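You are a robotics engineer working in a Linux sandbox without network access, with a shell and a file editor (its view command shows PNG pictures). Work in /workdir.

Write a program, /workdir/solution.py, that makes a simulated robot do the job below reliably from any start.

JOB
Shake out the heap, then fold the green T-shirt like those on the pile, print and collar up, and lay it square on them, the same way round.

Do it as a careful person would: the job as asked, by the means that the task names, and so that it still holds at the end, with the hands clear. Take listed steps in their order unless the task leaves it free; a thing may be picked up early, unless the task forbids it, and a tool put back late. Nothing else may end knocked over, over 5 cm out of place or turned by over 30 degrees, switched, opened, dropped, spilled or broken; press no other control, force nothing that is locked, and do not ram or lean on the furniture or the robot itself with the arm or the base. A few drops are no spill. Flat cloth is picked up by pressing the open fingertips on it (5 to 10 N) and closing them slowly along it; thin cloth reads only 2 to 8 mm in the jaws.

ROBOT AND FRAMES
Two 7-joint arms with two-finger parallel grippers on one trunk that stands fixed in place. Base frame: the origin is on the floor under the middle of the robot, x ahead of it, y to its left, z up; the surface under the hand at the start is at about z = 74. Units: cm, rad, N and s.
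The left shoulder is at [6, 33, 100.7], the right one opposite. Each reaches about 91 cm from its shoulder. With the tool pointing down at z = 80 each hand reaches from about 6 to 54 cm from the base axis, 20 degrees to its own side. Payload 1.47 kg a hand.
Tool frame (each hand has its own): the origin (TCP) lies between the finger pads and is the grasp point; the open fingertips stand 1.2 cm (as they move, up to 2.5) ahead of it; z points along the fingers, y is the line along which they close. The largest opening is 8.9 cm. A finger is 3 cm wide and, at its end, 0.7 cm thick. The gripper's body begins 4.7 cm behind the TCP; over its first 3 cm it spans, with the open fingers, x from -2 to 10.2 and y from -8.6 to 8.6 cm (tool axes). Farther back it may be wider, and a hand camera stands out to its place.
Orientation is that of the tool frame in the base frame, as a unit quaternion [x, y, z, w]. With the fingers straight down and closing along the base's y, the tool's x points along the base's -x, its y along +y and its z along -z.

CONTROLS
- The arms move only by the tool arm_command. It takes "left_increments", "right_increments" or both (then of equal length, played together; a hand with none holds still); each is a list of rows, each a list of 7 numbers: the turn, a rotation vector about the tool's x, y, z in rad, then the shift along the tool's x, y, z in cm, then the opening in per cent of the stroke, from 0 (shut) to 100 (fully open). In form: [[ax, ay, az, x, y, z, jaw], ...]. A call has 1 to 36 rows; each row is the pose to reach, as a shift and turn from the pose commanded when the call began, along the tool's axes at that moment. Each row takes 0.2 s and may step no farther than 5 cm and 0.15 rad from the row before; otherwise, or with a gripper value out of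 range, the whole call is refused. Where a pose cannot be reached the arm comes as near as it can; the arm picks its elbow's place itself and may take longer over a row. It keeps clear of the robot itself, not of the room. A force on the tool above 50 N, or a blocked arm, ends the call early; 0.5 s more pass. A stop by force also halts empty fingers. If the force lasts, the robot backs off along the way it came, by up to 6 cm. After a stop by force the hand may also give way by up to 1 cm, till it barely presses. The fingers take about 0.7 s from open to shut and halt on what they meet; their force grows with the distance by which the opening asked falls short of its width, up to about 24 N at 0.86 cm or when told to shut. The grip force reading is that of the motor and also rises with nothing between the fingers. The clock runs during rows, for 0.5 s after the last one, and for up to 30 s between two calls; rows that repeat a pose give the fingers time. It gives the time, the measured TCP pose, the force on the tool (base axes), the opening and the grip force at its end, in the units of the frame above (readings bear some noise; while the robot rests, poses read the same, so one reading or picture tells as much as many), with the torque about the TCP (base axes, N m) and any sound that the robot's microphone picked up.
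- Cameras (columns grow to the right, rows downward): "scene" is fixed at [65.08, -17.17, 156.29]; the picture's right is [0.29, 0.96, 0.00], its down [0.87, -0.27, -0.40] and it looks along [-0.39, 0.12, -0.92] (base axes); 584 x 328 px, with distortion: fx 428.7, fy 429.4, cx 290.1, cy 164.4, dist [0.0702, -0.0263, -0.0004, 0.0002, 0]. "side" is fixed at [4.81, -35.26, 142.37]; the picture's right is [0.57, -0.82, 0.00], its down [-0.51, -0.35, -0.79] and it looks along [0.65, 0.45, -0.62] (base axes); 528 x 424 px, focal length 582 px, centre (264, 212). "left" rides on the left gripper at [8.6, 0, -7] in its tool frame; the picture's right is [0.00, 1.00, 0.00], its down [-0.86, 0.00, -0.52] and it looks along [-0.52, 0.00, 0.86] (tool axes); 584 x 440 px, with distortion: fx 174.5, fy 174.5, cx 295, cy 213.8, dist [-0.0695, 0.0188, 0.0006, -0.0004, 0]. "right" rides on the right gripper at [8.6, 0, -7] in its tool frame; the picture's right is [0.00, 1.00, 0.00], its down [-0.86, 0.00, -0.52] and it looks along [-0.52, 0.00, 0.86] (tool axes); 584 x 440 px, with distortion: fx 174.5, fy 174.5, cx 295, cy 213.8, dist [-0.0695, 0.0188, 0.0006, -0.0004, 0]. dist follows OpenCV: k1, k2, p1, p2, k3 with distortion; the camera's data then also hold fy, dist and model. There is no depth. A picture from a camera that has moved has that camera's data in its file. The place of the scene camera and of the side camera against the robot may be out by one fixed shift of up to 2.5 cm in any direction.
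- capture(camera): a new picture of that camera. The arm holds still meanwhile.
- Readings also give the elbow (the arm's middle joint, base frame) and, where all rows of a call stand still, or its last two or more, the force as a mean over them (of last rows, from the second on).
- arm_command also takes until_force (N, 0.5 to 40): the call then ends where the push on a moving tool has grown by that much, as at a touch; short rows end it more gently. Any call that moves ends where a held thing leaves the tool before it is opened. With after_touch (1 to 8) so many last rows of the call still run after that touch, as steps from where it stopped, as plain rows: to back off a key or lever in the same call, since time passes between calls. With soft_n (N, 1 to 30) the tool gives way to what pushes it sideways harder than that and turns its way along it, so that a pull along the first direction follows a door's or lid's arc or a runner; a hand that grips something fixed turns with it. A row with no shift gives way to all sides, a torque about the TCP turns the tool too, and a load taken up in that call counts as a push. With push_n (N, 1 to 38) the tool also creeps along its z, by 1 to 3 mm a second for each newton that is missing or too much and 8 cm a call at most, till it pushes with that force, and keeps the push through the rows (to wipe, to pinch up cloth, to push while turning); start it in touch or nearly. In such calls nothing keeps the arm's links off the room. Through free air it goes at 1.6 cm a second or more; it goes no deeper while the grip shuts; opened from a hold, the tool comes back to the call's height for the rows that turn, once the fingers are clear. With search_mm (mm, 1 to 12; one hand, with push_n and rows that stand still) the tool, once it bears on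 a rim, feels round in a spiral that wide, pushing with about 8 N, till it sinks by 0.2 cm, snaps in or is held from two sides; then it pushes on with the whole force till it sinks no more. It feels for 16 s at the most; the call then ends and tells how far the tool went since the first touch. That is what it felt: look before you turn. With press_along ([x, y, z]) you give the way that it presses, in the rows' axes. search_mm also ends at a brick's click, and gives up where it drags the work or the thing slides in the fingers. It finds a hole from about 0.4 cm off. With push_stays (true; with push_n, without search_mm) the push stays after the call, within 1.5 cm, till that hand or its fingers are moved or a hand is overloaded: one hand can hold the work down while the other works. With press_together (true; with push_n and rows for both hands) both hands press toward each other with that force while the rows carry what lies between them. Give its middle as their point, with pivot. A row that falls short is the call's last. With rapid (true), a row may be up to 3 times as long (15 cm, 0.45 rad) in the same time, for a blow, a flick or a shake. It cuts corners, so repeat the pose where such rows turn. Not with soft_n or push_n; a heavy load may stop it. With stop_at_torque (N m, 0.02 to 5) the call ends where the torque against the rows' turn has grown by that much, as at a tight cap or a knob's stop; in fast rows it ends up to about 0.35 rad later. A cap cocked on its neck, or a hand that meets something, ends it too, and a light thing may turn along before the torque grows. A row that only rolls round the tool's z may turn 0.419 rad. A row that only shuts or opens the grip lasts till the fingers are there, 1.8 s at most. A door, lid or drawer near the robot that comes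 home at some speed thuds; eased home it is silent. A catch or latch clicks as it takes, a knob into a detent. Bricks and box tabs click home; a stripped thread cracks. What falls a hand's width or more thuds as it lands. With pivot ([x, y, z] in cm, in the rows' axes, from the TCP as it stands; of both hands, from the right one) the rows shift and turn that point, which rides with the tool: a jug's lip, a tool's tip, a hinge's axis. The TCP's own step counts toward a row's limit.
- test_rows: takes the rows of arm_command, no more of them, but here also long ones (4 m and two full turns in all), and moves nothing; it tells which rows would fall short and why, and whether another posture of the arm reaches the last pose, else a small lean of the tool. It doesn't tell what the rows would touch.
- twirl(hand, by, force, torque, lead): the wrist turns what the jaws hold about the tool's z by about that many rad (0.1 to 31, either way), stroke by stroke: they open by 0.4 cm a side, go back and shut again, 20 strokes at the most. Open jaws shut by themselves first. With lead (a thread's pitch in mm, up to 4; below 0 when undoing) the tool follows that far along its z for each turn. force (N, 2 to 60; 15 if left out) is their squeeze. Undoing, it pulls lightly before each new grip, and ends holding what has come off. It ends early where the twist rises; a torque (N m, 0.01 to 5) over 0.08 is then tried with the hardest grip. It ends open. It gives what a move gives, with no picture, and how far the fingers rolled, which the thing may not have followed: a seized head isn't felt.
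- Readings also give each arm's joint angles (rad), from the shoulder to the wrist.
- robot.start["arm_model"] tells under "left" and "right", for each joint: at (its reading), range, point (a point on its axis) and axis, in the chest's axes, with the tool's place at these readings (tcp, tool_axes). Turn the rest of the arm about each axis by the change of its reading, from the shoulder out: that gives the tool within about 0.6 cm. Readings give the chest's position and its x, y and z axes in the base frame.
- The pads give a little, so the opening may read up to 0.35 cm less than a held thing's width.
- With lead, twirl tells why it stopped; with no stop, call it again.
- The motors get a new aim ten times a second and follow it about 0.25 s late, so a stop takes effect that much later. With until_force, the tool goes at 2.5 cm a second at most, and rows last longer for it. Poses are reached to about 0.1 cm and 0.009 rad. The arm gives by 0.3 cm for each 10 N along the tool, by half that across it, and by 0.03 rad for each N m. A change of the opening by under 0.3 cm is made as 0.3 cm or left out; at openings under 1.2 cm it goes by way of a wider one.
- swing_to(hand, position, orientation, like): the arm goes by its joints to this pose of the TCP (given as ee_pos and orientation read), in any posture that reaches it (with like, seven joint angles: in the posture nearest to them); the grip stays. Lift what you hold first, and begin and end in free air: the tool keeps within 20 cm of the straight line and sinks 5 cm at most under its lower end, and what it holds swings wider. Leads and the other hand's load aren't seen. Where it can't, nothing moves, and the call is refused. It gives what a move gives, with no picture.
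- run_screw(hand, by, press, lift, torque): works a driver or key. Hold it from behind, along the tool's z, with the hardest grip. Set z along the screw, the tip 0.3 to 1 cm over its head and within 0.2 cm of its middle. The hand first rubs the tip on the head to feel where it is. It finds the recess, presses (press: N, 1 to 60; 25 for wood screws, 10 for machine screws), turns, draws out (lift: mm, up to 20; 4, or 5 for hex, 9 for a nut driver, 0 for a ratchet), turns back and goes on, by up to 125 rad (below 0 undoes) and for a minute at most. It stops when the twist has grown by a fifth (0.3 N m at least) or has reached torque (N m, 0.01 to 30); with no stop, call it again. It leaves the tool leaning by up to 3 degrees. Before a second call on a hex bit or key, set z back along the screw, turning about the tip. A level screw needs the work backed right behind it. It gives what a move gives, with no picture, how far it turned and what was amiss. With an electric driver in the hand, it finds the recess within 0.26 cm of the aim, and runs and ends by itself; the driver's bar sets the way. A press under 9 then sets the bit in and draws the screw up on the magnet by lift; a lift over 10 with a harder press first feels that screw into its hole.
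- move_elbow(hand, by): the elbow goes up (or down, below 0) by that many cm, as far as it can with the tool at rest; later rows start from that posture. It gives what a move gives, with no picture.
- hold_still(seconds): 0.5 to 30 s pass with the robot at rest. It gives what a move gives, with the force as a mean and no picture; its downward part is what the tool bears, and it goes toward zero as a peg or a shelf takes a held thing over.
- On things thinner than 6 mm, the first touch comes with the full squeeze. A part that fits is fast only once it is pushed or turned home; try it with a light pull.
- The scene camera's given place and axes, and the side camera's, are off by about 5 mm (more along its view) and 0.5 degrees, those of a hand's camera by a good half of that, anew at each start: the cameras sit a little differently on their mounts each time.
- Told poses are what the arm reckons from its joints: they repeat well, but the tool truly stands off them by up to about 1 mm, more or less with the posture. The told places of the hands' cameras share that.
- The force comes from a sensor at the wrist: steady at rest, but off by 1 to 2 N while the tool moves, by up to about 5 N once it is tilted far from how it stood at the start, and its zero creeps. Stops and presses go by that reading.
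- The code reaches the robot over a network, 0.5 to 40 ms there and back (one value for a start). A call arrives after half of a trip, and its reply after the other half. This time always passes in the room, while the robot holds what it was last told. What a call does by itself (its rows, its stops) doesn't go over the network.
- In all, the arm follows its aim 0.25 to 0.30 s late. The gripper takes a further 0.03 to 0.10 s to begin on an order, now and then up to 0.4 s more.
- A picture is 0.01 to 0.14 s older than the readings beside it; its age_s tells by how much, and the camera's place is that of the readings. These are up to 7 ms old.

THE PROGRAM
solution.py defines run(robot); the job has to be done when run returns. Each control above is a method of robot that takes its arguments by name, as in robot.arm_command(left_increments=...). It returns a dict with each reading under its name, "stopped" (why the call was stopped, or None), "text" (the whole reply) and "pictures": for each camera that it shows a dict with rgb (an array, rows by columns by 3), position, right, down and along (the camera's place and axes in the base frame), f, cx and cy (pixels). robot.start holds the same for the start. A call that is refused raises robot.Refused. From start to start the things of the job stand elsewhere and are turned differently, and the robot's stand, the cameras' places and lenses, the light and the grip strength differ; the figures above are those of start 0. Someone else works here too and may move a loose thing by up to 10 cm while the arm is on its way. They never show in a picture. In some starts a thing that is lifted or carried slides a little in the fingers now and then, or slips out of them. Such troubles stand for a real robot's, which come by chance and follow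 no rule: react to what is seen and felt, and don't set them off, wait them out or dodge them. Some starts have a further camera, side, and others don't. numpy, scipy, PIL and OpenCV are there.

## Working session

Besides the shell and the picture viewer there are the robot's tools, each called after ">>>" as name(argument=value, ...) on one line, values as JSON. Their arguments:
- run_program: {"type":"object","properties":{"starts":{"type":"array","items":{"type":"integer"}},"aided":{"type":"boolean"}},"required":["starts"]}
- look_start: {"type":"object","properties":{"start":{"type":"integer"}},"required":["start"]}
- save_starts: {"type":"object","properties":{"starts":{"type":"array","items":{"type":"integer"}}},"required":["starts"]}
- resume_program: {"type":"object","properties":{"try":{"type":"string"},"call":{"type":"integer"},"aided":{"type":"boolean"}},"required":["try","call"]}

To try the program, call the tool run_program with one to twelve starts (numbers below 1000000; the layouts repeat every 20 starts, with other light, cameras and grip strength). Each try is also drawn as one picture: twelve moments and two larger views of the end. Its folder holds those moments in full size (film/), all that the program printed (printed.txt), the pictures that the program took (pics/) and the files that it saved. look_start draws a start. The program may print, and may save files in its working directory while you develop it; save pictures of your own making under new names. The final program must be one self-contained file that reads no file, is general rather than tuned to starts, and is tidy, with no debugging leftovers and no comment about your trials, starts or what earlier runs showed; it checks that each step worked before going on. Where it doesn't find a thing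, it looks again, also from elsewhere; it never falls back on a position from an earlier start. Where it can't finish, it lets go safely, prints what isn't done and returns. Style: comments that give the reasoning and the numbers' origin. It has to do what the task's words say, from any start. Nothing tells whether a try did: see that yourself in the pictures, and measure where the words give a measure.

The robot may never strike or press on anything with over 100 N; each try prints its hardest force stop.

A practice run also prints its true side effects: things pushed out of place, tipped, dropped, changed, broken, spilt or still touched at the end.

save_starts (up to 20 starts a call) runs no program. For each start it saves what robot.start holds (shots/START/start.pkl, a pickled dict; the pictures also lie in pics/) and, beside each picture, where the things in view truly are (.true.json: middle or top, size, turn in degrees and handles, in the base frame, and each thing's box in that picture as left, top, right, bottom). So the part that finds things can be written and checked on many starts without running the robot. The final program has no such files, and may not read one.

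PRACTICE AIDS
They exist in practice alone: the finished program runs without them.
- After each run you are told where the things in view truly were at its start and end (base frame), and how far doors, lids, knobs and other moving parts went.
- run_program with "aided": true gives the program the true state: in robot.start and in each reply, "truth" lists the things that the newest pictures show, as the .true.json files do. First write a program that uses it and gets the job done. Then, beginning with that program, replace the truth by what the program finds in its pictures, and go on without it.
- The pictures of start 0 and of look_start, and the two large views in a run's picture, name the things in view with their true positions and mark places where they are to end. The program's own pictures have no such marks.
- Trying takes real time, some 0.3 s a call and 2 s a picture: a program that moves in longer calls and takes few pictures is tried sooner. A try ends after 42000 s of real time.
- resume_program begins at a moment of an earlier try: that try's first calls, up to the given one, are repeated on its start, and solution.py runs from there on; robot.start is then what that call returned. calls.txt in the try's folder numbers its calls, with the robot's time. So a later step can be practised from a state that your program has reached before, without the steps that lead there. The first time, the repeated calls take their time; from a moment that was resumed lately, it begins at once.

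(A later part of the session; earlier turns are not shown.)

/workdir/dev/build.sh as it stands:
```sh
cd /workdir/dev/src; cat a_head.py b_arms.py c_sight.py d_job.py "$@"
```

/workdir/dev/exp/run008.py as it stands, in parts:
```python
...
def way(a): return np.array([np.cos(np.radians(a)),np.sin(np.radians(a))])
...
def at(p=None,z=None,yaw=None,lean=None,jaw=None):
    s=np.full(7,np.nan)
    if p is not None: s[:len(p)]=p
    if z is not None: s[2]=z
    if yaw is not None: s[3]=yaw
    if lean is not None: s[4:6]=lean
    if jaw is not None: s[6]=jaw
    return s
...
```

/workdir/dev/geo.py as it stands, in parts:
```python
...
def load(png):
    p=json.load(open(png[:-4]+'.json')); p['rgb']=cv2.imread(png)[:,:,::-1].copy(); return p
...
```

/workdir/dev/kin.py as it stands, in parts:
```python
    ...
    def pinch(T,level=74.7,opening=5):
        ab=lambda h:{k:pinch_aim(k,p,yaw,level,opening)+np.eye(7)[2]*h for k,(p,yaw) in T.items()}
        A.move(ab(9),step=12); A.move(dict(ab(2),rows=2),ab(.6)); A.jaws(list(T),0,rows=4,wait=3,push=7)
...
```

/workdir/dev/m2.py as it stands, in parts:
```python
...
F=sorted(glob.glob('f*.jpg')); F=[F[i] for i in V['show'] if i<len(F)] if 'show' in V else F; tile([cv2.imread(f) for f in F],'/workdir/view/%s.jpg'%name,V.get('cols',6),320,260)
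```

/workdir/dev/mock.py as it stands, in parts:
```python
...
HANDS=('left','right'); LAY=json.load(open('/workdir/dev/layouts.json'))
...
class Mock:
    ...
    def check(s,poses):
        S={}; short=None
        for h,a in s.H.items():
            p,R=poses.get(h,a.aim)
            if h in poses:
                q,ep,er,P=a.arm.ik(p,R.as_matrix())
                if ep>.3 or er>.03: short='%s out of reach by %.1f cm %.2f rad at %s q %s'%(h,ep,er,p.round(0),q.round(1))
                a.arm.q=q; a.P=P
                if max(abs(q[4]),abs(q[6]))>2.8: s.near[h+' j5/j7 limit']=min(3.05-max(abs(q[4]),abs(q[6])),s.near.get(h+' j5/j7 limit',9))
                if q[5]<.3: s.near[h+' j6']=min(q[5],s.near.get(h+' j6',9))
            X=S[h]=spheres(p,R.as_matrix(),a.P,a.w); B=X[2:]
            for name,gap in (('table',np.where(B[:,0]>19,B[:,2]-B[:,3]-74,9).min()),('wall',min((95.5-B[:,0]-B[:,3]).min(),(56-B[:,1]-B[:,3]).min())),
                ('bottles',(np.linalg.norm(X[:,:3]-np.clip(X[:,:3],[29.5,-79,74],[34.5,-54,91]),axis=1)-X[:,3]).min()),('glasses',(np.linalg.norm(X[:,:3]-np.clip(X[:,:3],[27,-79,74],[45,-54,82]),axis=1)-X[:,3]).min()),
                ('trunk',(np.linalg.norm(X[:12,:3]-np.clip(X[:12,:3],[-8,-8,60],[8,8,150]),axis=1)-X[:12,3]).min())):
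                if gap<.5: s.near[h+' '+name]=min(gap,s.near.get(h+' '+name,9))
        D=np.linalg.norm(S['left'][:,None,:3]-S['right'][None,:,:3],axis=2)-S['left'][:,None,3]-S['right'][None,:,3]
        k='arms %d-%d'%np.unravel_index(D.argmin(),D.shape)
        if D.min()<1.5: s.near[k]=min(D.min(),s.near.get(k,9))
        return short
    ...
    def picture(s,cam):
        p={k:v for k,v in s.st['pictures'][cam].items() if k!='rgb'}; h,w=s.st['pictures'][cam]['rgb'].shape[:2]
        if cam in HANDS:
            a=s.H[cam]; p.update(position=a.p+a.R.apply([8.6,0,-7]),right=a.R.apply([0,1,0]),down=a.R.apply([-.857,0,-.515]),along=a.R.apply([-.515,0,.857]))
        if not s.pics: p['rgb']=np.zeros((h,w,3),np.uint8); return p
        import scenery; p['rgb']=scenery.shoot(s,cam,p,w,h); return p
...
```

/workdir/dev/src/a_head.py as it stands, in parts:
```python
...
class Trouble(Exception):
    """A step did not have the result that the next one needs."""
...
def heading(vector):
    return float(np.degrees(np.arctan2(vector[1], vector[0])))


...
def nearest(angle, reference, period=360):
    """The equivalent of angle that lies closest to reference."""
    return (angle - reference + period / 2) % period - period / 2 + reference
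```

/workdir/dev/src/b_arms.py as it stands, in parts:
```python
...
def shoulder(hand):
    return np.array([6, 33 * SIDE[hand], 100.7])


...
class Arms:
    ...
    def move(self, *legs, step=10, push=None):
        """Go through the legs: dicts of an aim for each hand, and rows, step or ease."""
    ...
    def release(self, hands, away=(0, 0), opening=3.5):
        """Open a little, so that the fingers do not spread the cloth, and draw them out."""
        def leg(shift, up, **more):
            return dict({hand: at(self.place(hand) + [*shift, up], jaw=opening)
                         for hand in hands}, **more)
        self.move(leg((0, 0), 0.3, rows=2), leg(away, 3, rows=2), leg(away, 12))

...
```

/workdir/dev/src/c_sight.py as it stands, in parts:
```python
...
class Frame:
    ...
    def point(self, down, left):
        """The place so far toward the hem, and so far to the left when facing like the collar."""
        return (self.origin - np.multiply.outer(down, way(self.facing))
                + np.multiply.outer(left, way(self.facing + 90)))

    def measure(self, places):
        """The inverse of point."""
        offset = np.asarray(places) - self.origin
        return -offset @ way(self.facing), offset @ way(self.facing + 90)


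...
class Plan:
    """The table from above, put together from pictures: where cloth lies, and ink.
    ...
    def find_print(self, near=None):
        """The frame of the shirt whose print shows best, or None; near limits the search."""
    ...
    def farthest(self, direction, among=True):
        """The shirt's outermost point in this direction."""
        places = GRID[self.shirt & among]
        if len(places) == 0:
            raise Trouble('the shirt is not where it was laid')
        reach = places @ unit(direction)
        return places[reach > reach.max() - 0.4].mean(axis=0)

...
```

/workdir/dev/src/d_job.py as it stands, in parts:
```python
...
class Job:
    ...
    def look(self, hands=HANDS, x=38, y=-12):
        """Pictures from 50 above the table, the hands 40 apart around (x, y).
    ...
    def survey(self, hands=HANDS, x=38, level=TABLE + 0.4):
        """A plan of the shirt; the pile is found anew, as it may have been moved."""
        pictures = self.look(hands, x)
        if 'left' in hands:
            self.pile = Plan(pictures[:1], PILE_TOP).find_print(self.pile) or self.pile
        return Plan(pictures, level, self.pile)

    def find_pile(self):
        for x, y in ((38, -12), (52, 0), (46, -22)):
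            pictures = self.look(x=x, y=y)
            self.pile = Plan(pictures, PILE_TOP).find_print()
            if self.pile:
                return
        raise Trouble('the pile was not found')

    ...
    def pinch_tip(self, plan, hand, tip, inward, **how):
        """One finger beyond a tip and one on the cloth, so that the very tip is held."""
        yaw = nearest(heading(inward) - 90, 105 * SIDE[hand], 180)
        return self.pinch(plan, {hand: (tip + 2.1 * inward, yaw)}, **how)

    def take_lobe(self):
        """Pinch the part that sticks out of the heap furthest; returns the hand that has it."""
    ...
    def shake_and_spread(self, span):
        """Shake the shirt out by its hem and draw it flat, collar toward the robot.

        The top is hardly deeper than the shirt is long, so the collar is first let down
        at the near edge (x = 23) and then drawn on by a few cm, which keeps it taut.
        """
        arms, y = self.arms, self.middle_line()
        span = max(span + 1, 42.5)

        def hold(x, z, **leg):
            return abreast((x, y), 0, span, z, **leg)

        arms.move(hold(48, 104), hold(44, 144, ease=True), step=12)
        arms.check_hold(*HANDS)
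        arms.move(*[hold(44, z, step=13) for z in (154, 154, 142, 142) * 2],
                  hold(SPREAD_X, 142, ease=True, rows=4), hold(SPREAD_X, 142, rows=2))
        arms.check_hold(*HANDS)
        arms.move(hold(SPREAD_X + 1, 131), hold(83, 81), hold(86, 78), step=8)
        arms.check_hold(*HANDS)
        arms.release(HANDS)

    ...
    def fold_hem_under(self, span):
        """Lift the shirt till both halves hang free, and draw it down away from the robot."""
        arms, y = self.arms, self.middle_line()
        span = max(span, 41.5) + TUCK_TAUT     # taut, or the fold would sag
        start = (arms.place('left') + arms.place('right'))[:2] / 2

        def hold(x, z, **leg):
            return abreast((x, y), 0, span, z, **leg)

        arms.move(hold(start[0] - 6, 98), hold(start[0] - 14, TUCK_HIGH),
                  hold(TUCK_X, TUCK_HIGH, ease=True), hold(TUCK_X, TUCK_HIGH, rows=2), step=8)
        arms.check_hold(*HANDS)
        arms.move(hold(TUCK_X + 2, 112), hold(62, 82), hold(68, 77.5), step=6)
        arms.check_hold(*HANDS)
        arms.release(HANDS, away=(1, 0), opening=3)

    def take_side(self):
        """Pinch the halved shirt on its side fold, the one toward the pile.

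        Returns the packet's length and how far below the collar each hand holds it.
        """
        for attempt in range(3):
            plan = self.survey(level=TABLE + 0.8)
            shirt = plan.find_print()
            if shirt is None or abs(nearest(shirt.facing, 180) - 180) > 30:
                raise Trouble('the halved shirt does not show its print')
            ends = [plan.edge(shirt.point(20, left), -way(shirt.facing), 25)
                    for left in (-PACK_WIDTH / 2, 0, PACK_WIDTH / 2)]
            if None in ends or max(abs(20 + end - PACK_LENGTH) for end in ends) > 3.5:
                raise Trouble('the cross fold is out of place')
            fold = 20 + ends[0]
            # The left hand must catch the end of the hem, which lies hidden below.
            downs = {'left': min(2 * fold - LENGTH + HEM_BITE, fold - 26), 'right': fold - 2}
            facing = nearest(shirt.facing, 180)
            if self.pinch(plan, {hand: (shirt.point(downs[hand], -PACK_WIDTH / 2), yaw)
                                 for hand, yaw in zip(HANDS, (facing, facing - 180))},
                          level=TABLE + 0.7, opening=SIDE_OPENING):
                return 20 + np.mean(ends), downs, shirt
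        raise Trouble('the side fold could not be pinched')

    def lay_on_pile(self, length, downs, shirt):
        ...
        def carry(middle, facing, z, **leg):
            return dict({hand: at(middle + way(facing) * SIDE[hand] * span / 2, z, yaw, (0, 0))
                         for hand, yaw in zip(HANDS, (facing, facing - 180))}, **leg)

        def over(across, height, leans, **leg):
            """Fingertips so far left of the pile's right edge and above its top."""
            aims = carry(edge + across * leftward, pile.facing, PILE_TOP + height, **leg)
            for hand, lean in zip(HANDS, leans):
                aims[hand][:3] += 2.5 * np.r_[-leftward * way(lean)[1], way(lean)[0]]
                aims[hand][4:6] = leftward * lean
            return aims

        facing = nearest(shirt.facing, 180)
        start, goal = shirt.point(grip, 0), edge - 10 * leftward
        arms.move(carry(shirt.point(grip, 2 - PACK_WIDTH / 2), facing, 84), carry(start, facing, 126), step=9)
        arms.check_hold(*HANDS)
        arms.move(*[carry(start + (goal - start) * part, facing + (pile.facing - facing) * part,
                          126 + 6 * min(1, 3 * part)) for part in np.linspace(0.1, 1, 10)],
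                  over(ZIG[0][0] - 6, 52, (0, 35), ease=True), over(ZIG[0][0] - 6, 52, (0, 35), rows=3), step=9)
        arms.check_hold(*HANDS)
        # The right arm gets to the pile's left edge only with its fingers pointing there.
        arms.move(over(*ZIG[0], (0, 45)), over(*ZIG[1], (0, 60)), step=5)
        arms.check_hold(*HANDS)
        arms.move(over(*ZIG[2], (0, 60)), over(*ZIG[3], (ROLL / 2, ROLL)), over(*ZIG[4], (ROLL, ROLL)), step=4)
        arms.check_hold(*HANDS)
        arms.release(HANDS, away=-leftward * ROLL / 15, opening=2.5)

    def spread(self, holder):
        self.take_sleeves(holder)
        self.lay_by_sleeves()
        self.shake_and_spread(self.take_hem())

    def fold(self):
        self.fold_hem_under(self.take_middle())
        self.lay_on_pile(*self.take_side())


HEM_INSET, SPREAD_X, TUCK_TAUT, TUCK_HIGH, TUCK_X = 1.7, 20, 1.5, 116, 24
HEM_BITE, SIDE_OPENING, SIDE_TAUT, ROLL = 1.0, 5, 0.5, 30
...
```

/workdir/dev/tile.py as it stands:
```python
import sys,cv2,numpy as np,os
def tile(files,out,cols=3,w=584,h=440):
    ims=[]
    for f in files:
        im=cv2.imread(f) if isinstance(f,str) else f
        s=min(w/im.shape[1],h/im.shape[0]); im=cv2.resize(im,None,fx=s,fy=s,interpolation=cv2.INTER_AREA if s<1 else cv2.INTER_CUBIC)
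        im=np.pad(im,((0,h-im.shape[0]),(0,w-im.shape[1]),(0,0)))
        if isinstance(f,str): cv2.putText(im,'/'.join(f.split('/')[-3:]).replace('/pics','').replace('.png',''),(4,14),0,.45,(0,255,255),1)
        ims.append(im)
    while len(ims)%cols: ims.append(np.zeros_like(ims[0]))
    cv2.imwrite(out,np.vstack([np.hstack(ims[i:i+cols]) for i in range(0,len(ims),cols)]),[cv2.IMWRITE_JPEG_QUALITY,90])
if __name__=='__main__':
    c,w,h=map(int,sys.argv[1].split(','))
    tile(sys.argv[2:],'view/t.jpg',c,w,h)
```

```bash
cd /workdir; python3 - <<'EOF'
p='dev/src/d_job.py'; s=open(p).read()
a=s.index("            facing = nearest(shirt.facing, 180)\n            if self.pinch(plan, {hand: (shirt.point(downs"); b=s.index("        raise Trouble('the side fold could not be pinched')")
s=s[:a]+'''            if self.pinch(plan, self.side_targets(shirt, downs), level=TABLE + 0.7, opening=SIDE_OPENING):
                return 20 + np.mean(ends), downs, shirt
'''+s[b:]
s=s.replace('''    def take_side(self):''','''    def side_targets(self, shirt, downs):
        targets = {hand: (shirt.point(downs[hand], -PACK_WIDTH / 2),
                          nearest(shirt.facing, 180) + SIDE_YAW[hand]) for hand in HANDS}
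        # The hands turn while they are still apart.
        self.arms.move({hand: at(place + [0, 4 if hand == 'left' else -20], 102, yaw, (0, 0))
                        for hand, (place, yaw) in targets.items()})
        return targets

    def take_side(self):''')
s=s.replace('''            return dict({hand: at(middle + way(facing) * SIDE[hand] * span / 2, z, yaw, (0, 0))
                         for hand, yaw in zip(HANDS, (facing, facing - 180))}, **leg)
''','''            aims = {hand: at(middle + way(facing) * SIDE[hand] * span / 2, z,
                             facing + SIDE_YAW[hand], (0, 0)) for hand in HANDS}
            # The left wrist meets its stop 25 degrees short of the arm's own direction.
            aims['left'][3] = max(aims['left'][3], heading(aims['left'][:3] - shoulder('left')) + 25)
            return dict(aims, **leg)
''')
s=s.replace("start, goal = shirt.point(grip, 0), edge - 10 * leftward","start, goal = shirt.point(grip, 4 - PACK_WIDTH / 2), edge - 10 * leftward")
s=s.replace("arms.move(carry(shirt.point(grip, 2 - PACK_WIDTH / 2), facing, 84), carry(start, facing, 126), step=9)","arms.move(carry(start, facing, 90), carry(start, facing, 126), step=9)")
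s=s.replace('''opening=2.5)
''','''opening=2.5)
        arms.move({'right': at((36, -20), 105)})
''')
s=s.replace("ZIG = [","SIDE_YAW = {'left': 12, 'right': -188}\nZIG = [")
s=s.replace("hold(62, 82), hold(68, 77.5)","hold(60, 82), hold(66, 77.5)")
open(p,'w').write(s)
EOF
python3 dev/kin.py "(0,3,4,7,8,16,19)" "x0=30"; python3 -c "
import pickle;print(pickle.load(open('shots/0/start.pkl','rb'))['arm_model']['left']['range'])"; tail -50 runs/008_start18/log.txt | cut -c1-200
```

```text
0 [51.6 26.1  8. ] 6:arms 8-12 1.2 | 6:arms 7-13 1.4
3 [ 53.6  26.8 -11. ] 6:arms 8-12 1.2 | 6:arms 7-13 1.4 | 8:right j6 0.2 | 9:right j6 0.2 | 10:right j6 0.2 | 10:arms 12-8 1.5
4 [ 47.5  26.4 -11. ] 6:arms 8-12 1.2 | 6:arms 7-13 1.4 | 8:right j6 0.1 | 9:right j6 0.1 | 9:right trunk 0.2 | 10:right j6 0.1
7 [50.3 31.  -1. ] 9:right j6 0.3 | 10:right j6 0.3
8 [45.5 24.8 12. ] 6:arms 8-12 1.2 | 6:arms 7-13 1.4
16 [55.5 24.8 12. ] 1:right j5/j7 limit 0.2 | 6:arms 8-12 1.2 | 6:arms 7-13 1.4
19 [ 52.9  27.7 -12. ] 6:arms 8-12 1.2 | 6:arms 7-13 1.4 | 8:right j6 0.2 | 9:right j6 0.1 | 10:right j6 0.1 | 10:arms 12-8 1.4
[[-3.05433, 3.05433], [-2.02458, 2.05949], [-3.05433, 3.05433], [-0.05236, 3.15905], [-3.05433, 3.05433], [-1.65806, 3.10669], [-3.05433, 3.05433]]
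     r [42.6, -21.4, 105.6] F[0.4, 0.1, -0.6] w0.44 q[-0.3, -0.4, 0.5, 2.1, 0.2, 1.4, -1.2]
cap scene side left [[[51.0, -21.8, 76.0], [63.2, 15.8, 79.0], [54.6, 21.6, 78.5], [44.2, -25.4, 83.1]], [39.1, -1.7, 74.2], 0.21, 104.9]
go 8  real 69 t 90.9 dt 2.4  
     l [77.7, 13.5, 77.2] F[-0.7, 0.4, 2.1] w0.4 q[0.3, 1.1, -0.1, 1.0, 0.1, 0.9, -1.6] 
     r [68.0, -27.4, 77.0] F[-0.1, 0.0, 1.1] w0.44 q[-0.2, 0.8, 0.4, 1.5, -0.3, 0.9, -1.0]
cap scene side left [[[52.2, -21.8, 75.1], [65.3, 15.8, 77.5], [57.1, 20.2, 78.7], [48.6, -27.3, 74.2]], [41.8, -0.9, 74.2], 0.45, 81.9]
go 5  real 48 t 93.9 dt 3.0  
     l [78.6, 13.2, 88.3] OFF 0.7 F[-0.1, -0.1, 0.4] w2.96 q[0.3, 0.9, -0.1, 1.0, 0.1, 1.0, -1.6] 
     r [68.8, -27.7, 88.8] F[0.4, 0.1, -0.1] w3.04 q[-0.2, 0.7, 0.4, 1.4, -0.3, 1.1, -1.1]
go 4  real 5 t 96.1 dt 2.2  
     l [46.3, 7.9, 120.3] F[-0.1, -0.1, 0.4] w8.88 q[0.5, -0.0, 0.1, 1.4, -0.1, 1.6, -2.4] 
     r [46.1, -32.0, 120.0] F[0.0, -0.1, -0.4] w8.88 q[-0.5, -0.3, 0.4, 1.7, 0.1, 1.6, -2.6]
cap left right scene side [[[52.1, -21.7, 75.1], [65.3, 15.8, 77.5], [57.0, 20.2, 78.6], [48.6, -27.3, 74.2]], [41.8, -0.9, 74.2], 0.45, 81.9]
j [38.39486712 -0.09063603] 20.415983397351592 41.6079916986758 17.492008301324205
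go 11  real 21 t 99.0 dt 2.9  
     l [62.5, 8.4, 77.1] F[-5.3, 1.1, -0.3] w5.04 q[0.5, 0.7, -0.2, 1.6, 0.1, 0.8, 0.1] 
     r [79.1, 3.3, 77.9] F[4.5, -2.2, 2.3] w5.0 q[0.2, 1.3, 0.5, 0.9, -0.7, 0.5, -2.1]
cap left right [[[52.1, -21.7, 75.1], [65.4, 14.9, 76.9], [57.3, 18.4, 78.8], [48.6, -27.3, 74.2]], [41.8, -0.9, 74.2], 0.44, 82.0]
go 7 ['push_n'] real 266 t 106.8 dt 7.8  
     l [62.8, 8.5, 77.1] F[-7.2, 4.5, 7.0] w0.8 q[0.5, 0.7, -0.2, 1.6, 0.2, 0.8, 0.1] 
     r [80.0, 3.6, 76.8] OFF 1.2 F[3.1, -6.1, 7.5] w0.0 q[0.2, 1.3, 0.5, 0.8, -0.7, 0.5, -2.2]
cap left right [[[52.5, -20.6, 75.1], [65.0, 14.7, 76.1], [57.4, 17.7, 78.9], [48.5, -26.9, 74.1]], [42.3, 0.3, 74.2], 0.42, 81.9]
go 6  real 77 t 108.1 dt 1.3  
     l [61.5, 2.3, 100.1] OFF 27.1 F[-7.3, 13.0, 0.5] w0.76 q[0.6, 0.6, -0.1, 1.2, 0.1, 1.4, 0.3] 
     r [78.2, -2.8, 99.7] OFF 27.1 F[7.5, -14.5, -2.0] w0.0 q[0.1, 0.9, 0.6, 1.0, -0.5, 0.9, -2.3] 
     !! left hand out of reach, approached as far as the arm can: row 3 (row 3: the arm would meet the other arm; short by 0.3 cm and 0.0 rad)
cap scene side [[[54.7, -12.6, 75.0], [57.1, 1.3, 87.2], [64.3, 11.5, 84.5], [51.1, -20.5, 74.1]], [46.9, 6.2, 81.7], 0.24, 99.6]
go 18  real 159 t 113.2 dt 5.1  
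     l [49.0, 11.8, 132.7] OFF 1.5 F[0.2, -0.3, -1.4] w0.68 q[0.3, 0.3, 0.2, 0.7, -0.1, 2.0, -2.8] 
     r [29.6, 14.7, 130.4] OFF 2.8 F[0.3, -1.7, -2.8] w0.0 q[0.3, -0.1, 0.6, 1.3, 0.3, 1.3, 1.0]
cap scene side left right [[[57.5, 16.6, 94.7], [55.2, 10.6, 117.2], [46.8, 7.0, 115.6], [49.8, 13.0, 83.3]], [61.4, 11.1, 112.8], 0.09, 132.5]
go 10  real 86 t 116.8 dt 3.6  
     l [50.2, 44.4, 102.1] F[0.4, -0.2, -1.0] w0.68 q[1.3, -0.5, -1.3, 2.0, -0.5, 1.4, -3.1] 
     r [32.6, 43.1, 100.7] F[0.6, -2.3, -3.4] w0.0 q[0.8, 0.8, 0.6, 1.4, 0.2, 0.0, 0.9]
cap left right scene side [[[55.9, 30.6, 78.5], [56.7, 42.6, 86.2], [46.7, 38.2, 85.3], [48.8, 17.3, 78.0]], [58.8, 45.7, 79.9], 0.14, 101.5]
go 11  real 133 t 119.7 dt 2.9  
     l [48.9, 17.0, 81.4] F[1.5, 9.9, 11.1] w0.76 q[2.8, -0.6, -2.1, 2.0, -1.0, 1.3, -2.0] 
     r [31.1, 16.5, 80.5] OFF 1.1 F[-1.6, -13.8, -4.8] w0.0 q[0.5, 0.4, 0.6, 2.3, 0.2, -0.0, 0.9]
cap left right scene side [[[56.0, 29.8, 78.2], [56.2, 29.5, 83.6], [45.3, 30.7, 81.2], [48.8, 17.3, 78.0]], [57.0, 35.8, 84.3], 0.13, 86.9]
go 5  real 265 t 123.4 dt 3.7  
     l [48.6, 14.8, 92.7] F[4.5, 21.3, 9.5] w2.44 q[2.7, -0.5, -2.0, 1.9, -0.8, 1.6, -2.2] 
     r [31.1, 14.5, 92.0] F[-3.6, -22.9, -11.9] w2.48 q[0.1, 0.1, 1.0, 2.3, 0.5, 0.3, 0.7]
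go 8  real 28 t 126.4 dt 3.0  
     l [43.1, 6.0, 119.3] OFF 2.3 F[-0.3, -0.4, 0.4] w8.88 q[2.1, -0.2, -1.2, 1.5, -0.4, 1.7, -2.0] 
     r [46.3, -29.0, 122.8] OFF 4.7 F[-0.3, -0.2, -0.2] w8.88 q[0.1, -0.3, -0.0, 1.6, -0.0, 1.6, -2.5]
swing left [2.112, -0.246, -1.176, 1.487, -0.396, 1.681, -2.044] -> [0.668, -0.089, -0.037, 1.496, -0.087, 1.623, -2.342] dt 3.2
cap left right scene side [[[56.0, 29.9, 78.2], [56.2, 30.0, 83.5], [45.3, 31.1, 81.1], [48.7, 17.4, 78.0]], [57.2, 36.3, 83.7], 0.13, 86.9]
go 3  real 4 t 131.6 dt 2.0  
     l [42.2, 28.5, 108.0] F[-0.4, -0.1, 0.2] w8.88 q[0.5, -0.5, -0.3, 2.2, -0.2, 1.3, -2.7]
cap left [[[56.0, 29.9, 78.2], [56.2, 30.0, 83.5], [45.3, 31.1, 81.1], [48.7, 17.4, 78.0]], [57.2, 36.3, 83.7], 0.13, 86.9]
```

```bash
cd /workdir; sed -i 's/if q\[5\]<.3:/if q[5]<-1.4:/' dev/mock.py; cat > dev/exp/log.py <<'EOF'


# ---- development wrapper
import time, traceback
LANES = {3772:0,4377:1,3796:2,3780:3,3839:4,3756:5,3692:6,3748:7,4297:8,4559:9,3777:10,3693:11,4502:13,4540:14,4570:15,3741:16,4198:17,3721:18,3776:19}
def say(*a):
    with open('log.txt', 'a') as f: print(*a, file=f)
def short(v):
    if isinstance(v, Frame): return 'F(%.1f %.1f %.1f)' % (*v.origin, v.facing)
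    if isinstance(v, (Plan, Picture)): return type(v).__name__
    if isinstance(v, dict): return '{' + ' '.join('%s:%s' % (k, short(x)) for k, x in v.items()) + '}'
    if isinstance(v, (list, tuple, np.ndarray)): return '[' + ' '.join(short(x) for x in v) + ']'
    if isinstance(v, (float, np.floating)): return '%.2f' % v if abs(v) < 1.5 else '%.1f' % v
    return str(v)
def traced(cls, *names):
    for name in names:
        if not hasattr(cls, name): continue
        def wrap(f, name=name):
            def g(self, *a, **k):
                if cls is Job: say('>', name, short(a), short(k) if k else '')
                r = f(self, *a, **k)
                if r is not None or cls is not Job: say('<', name, short(r), ('match %.2f' % self.match) if name == 'find_print' else '')
                return r
            return g
        setattr(cls, name, wrap(getattr(cls, name)))
traced(Job, *[n for n in vars(Job) if n[0] != '_' and n not in ('picture', 'look', 'survey', 'middle_line', 'pinch_tip', 'side_targets')])
traced(Plan, 'find_print', 'shift_in', 'shows_print', 'edge', 'farthest')
class Spy:
    def __init__(s, r):
        s.r, s.start, s.Refused, s.n, s.t, s.film = r, r.start, r.Refused, 0, r.start.get('t', 0), True
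        s.cams = [c for c in ('scene', 'side') if c in r.start['pictures']] or ['scene']
    def truth(s, res):
        out = ''
        for t in res.get('truth') or []:
            if t['name'] == 'green t-shirt': out += ' T' + short([t.get('own_corners'), t.get('neck'), t.get('lies_open'), t.get('top_z')])
        return out
    def capture(s, camera):
        res = s.r.capture(camera=camera); s.n += 1
        if camera in HANDS: say('  %d cap %s' % (s.n, camera))
        return res
    def swing_to(s, **k):
        res = s.r.swing_to(**k); s.n += 1; s.t = res['t']; say('  %d swing' % s.n, k['hand'], short(res[k['hand'] + '_joint angles'])); return res
    def arm_command(s, **k):
        t0 = time.time(); res = s.r.arm_command(**k); s.n += 1
        hands = [h for h in HANDS if h + '_increments' in k]; n = len(k[hands[0] + '_increments'])
        say('  %d go %d%s t%.1f dt%.1f real%.0f' % (s.n, n, ' push' if 'push_n' in k else '', res['t'], res['t'] - s.t, time.time() - t0),
            *['%s%s F%s w%.2f%s' % (h[0], short(res[h + '_ee_pos']), short([int(round(f)) for f in res[h + '_ft_force']]), res[h + '_grip_width'],
              ' q' + short(res[h + '_joint angles']) if abs(res[h + '_joint angles'][2]) > .9 or max(abs(q) for q in res[h + '_joint angles'][4::2]) > 2.9 else '') for h in hands])
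        s.t = res['t']
        for line in res['text'].split('\n'):
            if res['stopped'] and 'stop' in line or any(w in line for w in ('reach', 'sound', 'heard', 'left the tool', 'slip')): say('     !!', line[:300])
        if s.film and any(res[h + '_grip_width'] < 4.5 for h in HANDS):
            for c in s.cams: got = s.capture(c)
            if s.truth(got): say('    ', s.truth(got))
        return res
def lane(robot, table):
    n = LANES.get(int(round(robot.start['left_ee_pos'][0] * 100)))
    say('lane', n, table.get(n)); globals().update(table.get(n, {}))
    return n
def guarded(robot, body):
    spy = Spy(robot); job = Job(spy); t0 = time.time()
    try:
        body(job); print('end ok')
    except Exception as e:
        say(traceback.format_exc()); print('FAILED', repr(e)[:200])
        try:
            job.arms.release(HANDS); job.look()
        except Exception: say(traceback.format_exc())
    for c in spy.cams: say(spy.truth(spy.capture(c)))
    print('sim %.0f real %.0f' % (spy.t, time.time() - t0))
def inspect(job):
    job.look()
    job.arms.move({'left': at(job.pile.point(PILE_MIDDLE, 0) - [6, 0], 112, 25, (0, 0))})
    plan = Plan([job.picture('left')], PILE_TOP + 1.5); f = plan.find_print(job.pile)
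    if f: say('RESULT', short(job.pile.measure(f.point(PILE_MIDDLE, 0))), short(f.facing - job.pile.facing))
    job.look()
EOF
cat > dev/exp/r10.py <<'EOF'
def run(robot):
    lane(robot, {0: {}, 2: {}, 8: dict(SPREAD_X=23, TUCK_TAUT=2.5), 13: dict(HEM_INSET=1.2, TUCK_X=28), 15: dict(SIDE_OPENING=4, SPREAD_X=18), 17: dict(SIDE_OPENING=6, ROLL=15)})
    def body(job):
        job.find_pile(); job.spread(job.take_lobe()); job.fold(); inspect(job)
    guarded(robot, body)
EOF
cat dev/exp/log.py dev/exp/r10.py > /tmp/extra.py; cat > /tmp/go.txt <<'EOF'
exec(open('/tmp/extra.py').read()); guarded(m,lambda job:(job.find_pile(), (lambda plan:job.pinch_tip(plan,'left',plan.farthest((0,1)),way(-90)))(job.survey()), job.spread('left'), job.fold(), inspect(job)))
EOF
(timeout 570 python3 dev/m2.py A 2 t "exec(open('/tmp/extra.py').read()); guarded(m,lambda job:(job.find_pile(),job.fold(),inspect(job)))" "kw=dict(ell=1.8)" > /tmp/A.txt 2>&1 &) ; timeout 570 python3 dev/m2.py B 4 u "$(cat /tmp/go.txt)" "DIAGONAL=67,kw=dict(ell=1.8)" > /tmp/B.txt 2>&1; cat /tmp/A.txt; echo; cat /tmp/B.txt; cut -c1-150 /tmp/m/B/log.txt | grep -v '^  ' | tail -70
```

```text
   grip (5.1, 'left', 'table', 13, [20.8, 35.8], 5.5)
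   grip (5.1, 'right', 'table', 13, [-20.8, 35.8], 5.5)
   !! t20.2 near arms 8-13 1.3
   grip (20.8, 'left', 'table', 34, [13.5, 36.7], 55.7)
   grip (20.8, 'right', 'table', 39, [14.0, 36.8], 6.9)
   !! t22.3 near arms 8-13 1.3
   !! t24.1 near arms 8-13 1.0
   !! t24.1 near arms 8-12 1.0
   !! t24.1 near arms 7-13 1.4
   !! t24.1 near arms 4-4 1.4
end ok
sim 40 real 108
u -18.6..17.1 v -15.7..14.9 neck (15.8 -0.2) z 76.8..82.2 cross 254
sim 40 real 108

   grip (6.1, 'left', 'table', 13, [32.7, 20.5], 5.2)
   grip (16.4, 'right', 'air', 12, [-21.8, 62.6], 3.1)
   grip (30.1, 'right', 'table', 15, [-32.6, 20.9], 5.2)
   grip (43.7, 'left', 'table', 16, [21.2, 61.9], 4.4)
   grip (43.7, 'right', 'table', 16, [-21.2, 61.9], 4.4)
   grip (62.7, 'left', 'table', 21, [20.7, 43.5], 26.6)
   grip (62.7, 'right', 'table', 14, [-20.9, 38.3], 5.5)
   !! t76.0 near right j5/j7 limit 0.2
   !! t77.2 near arms 8-13 0.5
   grip (79.0, 'left', 'table', 25, [17.4, 11.1], 6.9)
   grip (79.0, 'right', 'table', 37, [12.4, 40.4], 7.9)
   !! t82.3 near arms 8-13 -0.1
   !! t82.3 near arms 8-12 -0.1
   !! t82.3 near arms 7-13 0.3
   !! t82.3 near arms 6-14 0.3
   !! t85.9 near arms 4-4 1.2
   !! t88.3 near right trunk 0.3
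   !! t90.9 near right trunk -0.3
end ok
sim 98 real 289
u -32.0..15.1 v -18.5..14.1 neck (14.8 2.0) z 71.9..82.1 cross 822
sim 98 real 289
> find_pile [] 
< find_print F(64.1 23.3 -10.8) match 0.90
< find_print F(64.1 23.3 -10.8) match 0.90
< farthest [64.2 7.0] 
> pinch [Plan {left:[[64.2 4.9] 180.0]}] 
< shift_in [0.25 0.00] 
< pinch {left:[64.4 4.9]} 
> spread [left] 
> take_sleeves [left] 
> lay_diagonal [left] 
> take_lowest [left] 
< take_lowest 70.7 
< lay_diagonal [left {left:[68.6 29.4] right:[80.3 -37.3]}] 
< farthest [49.4 -29.5] 
< shows_print True 
> pinch [Plan {right:[[50.6 -27.8] -35.0]}] 
< shift_in [0.00 0.00] 
< pinch {right:[50.6 -27.8]} 
> lay_by_sleeves [] 
> take_hem [] 
< find_print F(64.1 23.2 -10.8) match 0.90
< farthest [40.2 -13.0] 
< farthest [40.8 8.2] 
< farthest [40.7 -37.9] 
> pinch [Plan {left:[[42.5 6.5] 89.9] right:[[42.4 -36.2] -90.1]}] 
< shift_in [0.00 -0.25] 
< shift_in [0.00 0.00] 
< pinch {left:[42.5 6.3] right:[42.4 -36.2]} 
< take_hem 42.5 
> shake_and_spread [42.5] 
> fold [] 
> take_middle [] 
< find_print F(64.1 23.2 -10.8) match 0.90
< find_print F(42.4 -14.3 -182.1) match 0.79
< edge 23.8 
< edge 22.6 
> pinch [Plan {left:[[79.2 6.0] 87.9] right:[[77.6 -36.0] -92.1]}] 
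< shift_in [0.00 0.00] 
< shift_in [0.25 0.00] 
< pinch {left:[79.2 6.0] right:[77.9 -36.0]} 
< take_middle 42.0 
> fold_hem_under [42.0] 
> take_side [] 
< find_print F(64.1 23.3 -10.8) match 0.90
< find_print F(32.1 -15.1 -178.5) match 0.87
< edge 17.7 
< edge 17.6 
< edge 17.4 
> pinch [Plan {left:[[43.5 -0.86] 193.5] right:[[67.4 -0.21] -6.5]}] {level:74.7 opening:5}
< shift_in [-1.25 0.50] 
< shift_in [-0.25 -1.25] 
< pinch {left:[42.2 -0.36] right:[67.2 -1.46]} 
< take_side [37.6 {left:11.7 right:35.7} F(32.1 -15.1 -178.5)] 
> lay_on_pile [37.6 {left:11.7 right:35.7} F(32.1 -15.1 -178.5)] 
< find_print F(63.9 25.0 -3.2) match 0.88
RESULT [17.6 -0.59] 7.6
 T[[[27.6 29.4 74.6] [27.2 15.4 75.6] [49.3 23.1 77.7] [40.0 22.9 77.6]] [60.2 25.9 78.8] 0 82.1]
 T[[[27.6 29.4 74.6] [27.2 15.4 75.6] [49.3 23.1 77.7] [40.0 22.9 77.6]] [60.2 25.9 78.8] 0 82.1]
```

```bash
cd /workdir; python3 - <<'EOF'
import sys,glob; sys.path.insert(0,'dev')
from tile import tile
F=sorted(glob.glob('/tmp/m/B/f*.jpg'))[17:41]
tile(F,'view/t.jpg',6,320,260)
EOF
```

```text
(no output)
```

View /workdir/view/t.jpg

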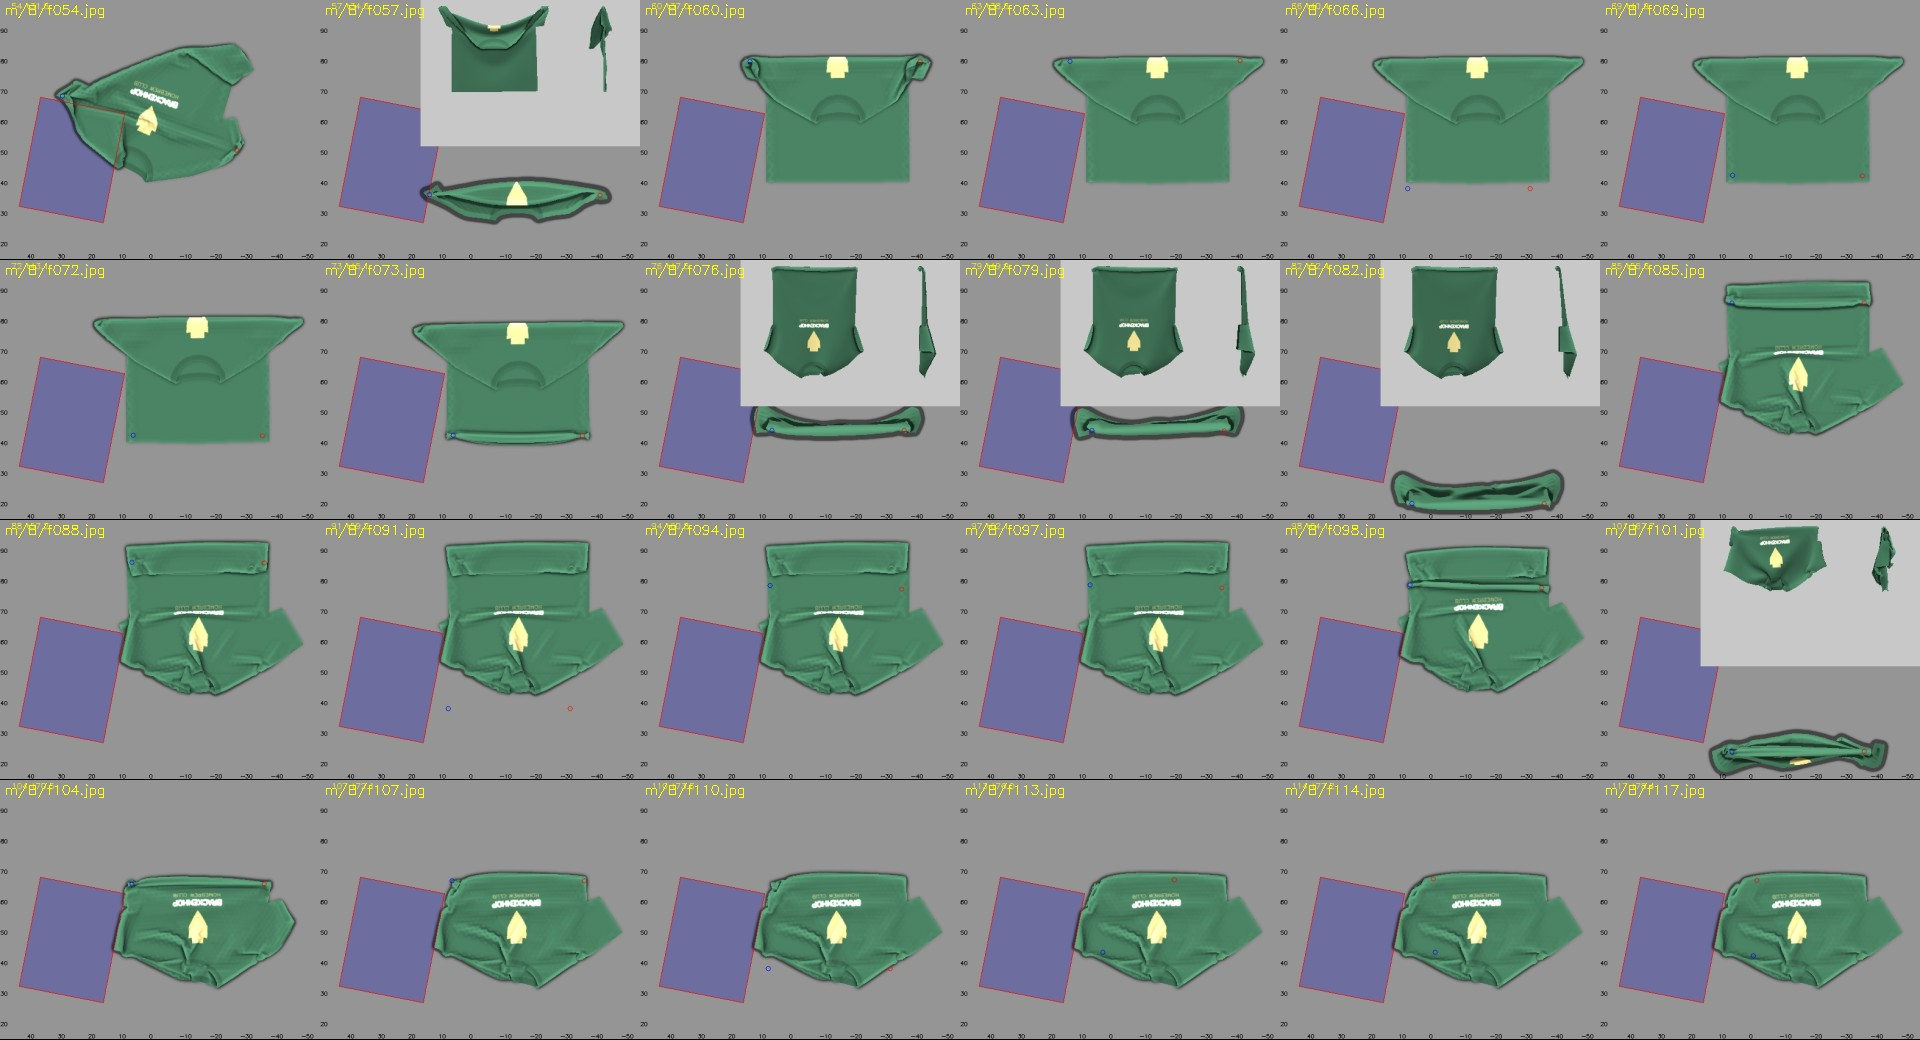

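```bash
cd /workdir; python3 - <<'EOF'
p='dev/src/d_job.py'; s=open(p).read()
s=s.replace("hold(SPREAD_X, 142, ease=True, rows=4), hold(SPREAD_X, 142, rows=2))","hold(SPREAD_X, 142, ease=True, rows=6), hold(SPREAD_X, 142, rows=2))")
s=s.replace("arms.move(hold(SPREAD_X + 1, 131), hold(83, 81), hold(86, 78), step=8)","arms.move(hold(SPREAD_X + 2, 132), hold(83, 81), hold(86, 78), step=SPREAD_STEP)")
s=s.replace("SIDE_YAW = {","SPREAD_STEP = 5\nSIDE_YAW = {")
open(p,'w').write(s)
EOF
cat > dev/exp/r10.py <<'EOF'
def run(robot):
    lane(robot, {0: {}, 2: dict(SPREAD_X=24), 8: dict(SPREAD_X=24, TUCK_TAUT=2.5, SPREAD_STEP=8), 13: dict(HEM_INSET=1.2, TUCK_X=28, SPREAD_X=27), 15: dict(SIDE_OPENING=4, SPREAD_STEP=8), 17: dict(SIDE_OPENING=6, ROLL=15, SPREAD_X=22)})
    def body(job):
        job.find_pile(); job.spread(job.take_lobe()); job.fold(); inspect(job)
    guarded(robot, body)
EOF
bash dev/build.sh ../exp/log.py ../exp/r10.py > solution.py; python3 -c "import ast;ast.parse(open('solution.py').read())"
```

```text
(no output)
```

>>> run_program(starts=[0,2,8,13,15,17], aided=true)

```text
start 0: the program ran to its end; ended at 128 s after 157 calls; force stops 0; side effects: none; picture: runs/010_start0/film.png
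truly, at the start (base frame, cm): green t-shirt middle [54.6, -7.7, 78.4], its own corners (two of the hem, then the upper outer ends) [[64.0, -6.9, 74.4], [53.6, -9.6, 74.2], [62.7, 4.8, 75.2], [61.5, -13.7, 74.1]], the middle of its top edge [43.7, -4.6, 74.5], 12% lying open; folded green t-shirt middle [51.6, 26.1, 76.9], turned -82.0 degrees; folded green t-shirt middle [53.0, 27.5, 74.9], turned -84.0 degrees; green capped bottle middle [32.0, -56.6, 82.8], turned -90.0 degrees; tasting glass middle [42.5, -56.6, 78.3], turned -90.0 degrees
truly, at the end (base frame, cm): green t-shirt middle [49.5, 24.5, 79.1], its own corners (two of the hem, then the upper outer ends) [[61.5, 24.5, 78.4], [64.6, 22.1, 78.1], [55.5, 32.2, 78.8], [55.4, 15.7, 78.0]], the middle of its top edge [67.6, 28.9, 78.1], 27% lying open
end ok
sim 128 real 3187

start 2: the program ran to its end; ended at 186 s after 245 calls; force stops 0; side effects: none; picture: runs/010_start2/film.png
truly, at the start (base frame, cm): green t-shirt middle [53.0, -3.2, 78.4], its own corners (two of the hem, then the upper outer ends) [[43.6, -4.0, 74.4], [54.0, -1.4, 74.2], [45.0, -15.8, 75.2], [46.1, 2.7, 74.1]], the middle of its top edge [63.9, -6.4, 74.5], 12% lying open; folded green t-shirt middle [51.8, 29.1, 76.9], turned -97.0 degrees; folded green t-shirt middle [53.4, 28.9, 74.9], turned -99.0 degrees
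truly, at the end (base frame, cm): green t-shirt middle [49.2, 28.2, 79.2], its own corners (two of the hem, then the upper outer ends) [[61.7, 24.6, 78.7], [62.7, 24.3, 78.1], [57.5, 30.2, 79.2], [49.5, 18.6, 78.2]], the middle of its top edge [67.3, 29.5, 78.3], 25% lying open
end ok
sim 186 real 4383

start 8: the program ran to its end; ended at 78 s after 109 calls; force stops 0; side effects: none; picture: runs/010_start8/film.png
truly, at the start (base frame, cm): green t-shirt middle [53.0, -3.2, 78.4], its own corners (two of the hem, then the upper outer ends) [[43.6, -4.0, 74.4], [54.0, -1.4, 74.2], [45.0, -15.8, 75.2], [46.1, 2.7, 74.1]], the middle of its top edge [63.9, -6.4, 74.5], 12% lying open; folded green t-shirt middle [45.5, 24.8, 76.9], turned -78.0 degrees; folded green t-shirt middle [46.8, 26.1, 74.9], turned -80.0 degrees
truly, at the end (base frame, cm): green t-shirt middle [69.2, -9.2, 74.9], its own corners (two of the hem, then the upper outer ends) [[85.0, -42.3, 75.4], [55.0, -41.6, 74.2], [40.8, 9.4, 77.3], [78.5, 2.8, 74.5]], the middle of its top edge [73.4, 17.4, 75.3], 71% lying open
FAILED Trouble('the spread shirt does not show its print')
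sim 78 real 1931

start 13: the program ran to its end; ended at 100 s after 131 calls; force stops 0; side effects: none; picture: runs/010_start13/film.png
truly, at the start (base frame, cm): green t-shirt middle [54.6, -7.7, 78.4], its own corners (two of the hem, then the upper outer ends) [[64.0, -6.9, 74.4], [53.6, -9.6, 74.2], [62.7, 4.8, 75.2], [61.5, -13.7, 74.1]], the middle of its top edge [43.7, -4.6, 74.5], 12% lying open; folded green t-shirt middle [52.5, 24.3, 76.9], turned -95.0 degrees; folded green t-shirt middle [54.2, 24.0, 74.9], turned -97.0 degrees
truly, at the end (base frame, cm): green t-shirt middle [44.8, -34.7, 76.5], its own corners (two of the hem, then the upper outer ends) [[39.3, -41.7, 78.1], [42.2, -37.5, 75.1], [41.3, -24.4, 75.4], [45.6, -43.1, 78.0]], the middle of its top edge [30.4, -30.8, 74.7], 21% lying open
FAILED Trouble('the halved shirt does not show its print')
sim 100 real 2395

start 15: the program ran to its end; ended at 135 s after 157 calls; force stops 0; side effects: none; picture: runs/010_start15/film.png
truly, at the start (base frame, cm): green t-shirt middle [54.6, -7.7, 78.4], its own corners (two of the hem, then the upper outer ends) [[64.0, -6.9, 74.4], [53.6, -9.6, 74.2], [62.7, 4.8, 75.2], [61.5, -13.7, 74.1]], the middle of its top edge [43.7, -4.6, 74.5], 12% lying open; folded green t-shirt middle [47.2, 28.3, 76.9], turned -89.0 degrees; folded green t-shirt middle [48.9, 28.7, 74.9], turned -92.0 degrees
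truly, at the end (base frame, cm): green t-shirt middle [39.5, 28.4, 79.5], its own corners (two of the hem, then the upper outer ends) [[29.0, 16.0, 77.8], [35.9, 29.4, 79.4], [52.7, 32.0, 79.6], [45.5, 20.2, 78.5]], the middle of its top edge [62.8, 29.7, 78.1], 28% lying open
end ok
sim 135 real 3319

start 17: the program ran to its end; ended at 240 s after 302 calls; force stops 0; side effects: none; picture: runs/010_start17/film.png
truly, at the start (base frame, cm): green t-shirt middle [53.0, -3.2, 78.4], its own corners (two of the hem, then the upper outer ends) [[43.6, -4.0, 74.4], [54.0, -1.4, 74.2], [45.0, -15.8, 75.2], [46.1, 2.7, 74.1]], the middle of its top edge [63.9, -6.4, 74.5], 12% lying open; folded green t-shirt middle [46.6, 29.1, 76.9], turned -85.0 degrees; folded green t-shirt middle [48.1, 30.0, 74.9], turned -88.0 degrees
truly, at the end (base frame, cm): green t-shirt middle [44.6, 28.2, 79.2], its own corners (two of the hem, then the upper outer ends) [[57.6, 27.1, 78.1], [60.9, 25.2, 78.1], [49.4, 33.6, 79.3], [48.7, 20.0, 78.0]], the middle of its top edge [62.1, 31.5, 78.4], 26% lying open
end ok
sim 240 real 5365
```

```bash
cd /workdir; for n in 0 2 15 17; do ls runs/010_start$n/pics/*left.png | tail -1; grep RESULT runs/010_start$n/log.txt; done; python3 dev/tile.py 4,584,440 $(for n in 0 2 15 17; do ls runs/010_start$n/pics/*left.png | tail -2 | head -1; done) $(for n in 0 2 15 17; do ls runs/010_start$n/pics/*scene.png | tail -1; done)
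```

```text
runs/010_start0/pics/160_left.png
RESULT [16.0 0.00] 1.7
runs/010_start2/pics/248_left.png
RESULT [16.6 0.28] 2.2
runs/010_start15/pics/159_left.png
RESULT [15.9 -0.77] -3.5
runs/010_start17/pics/307_left.png
RESULT [16.6 0.19] -0.26
```

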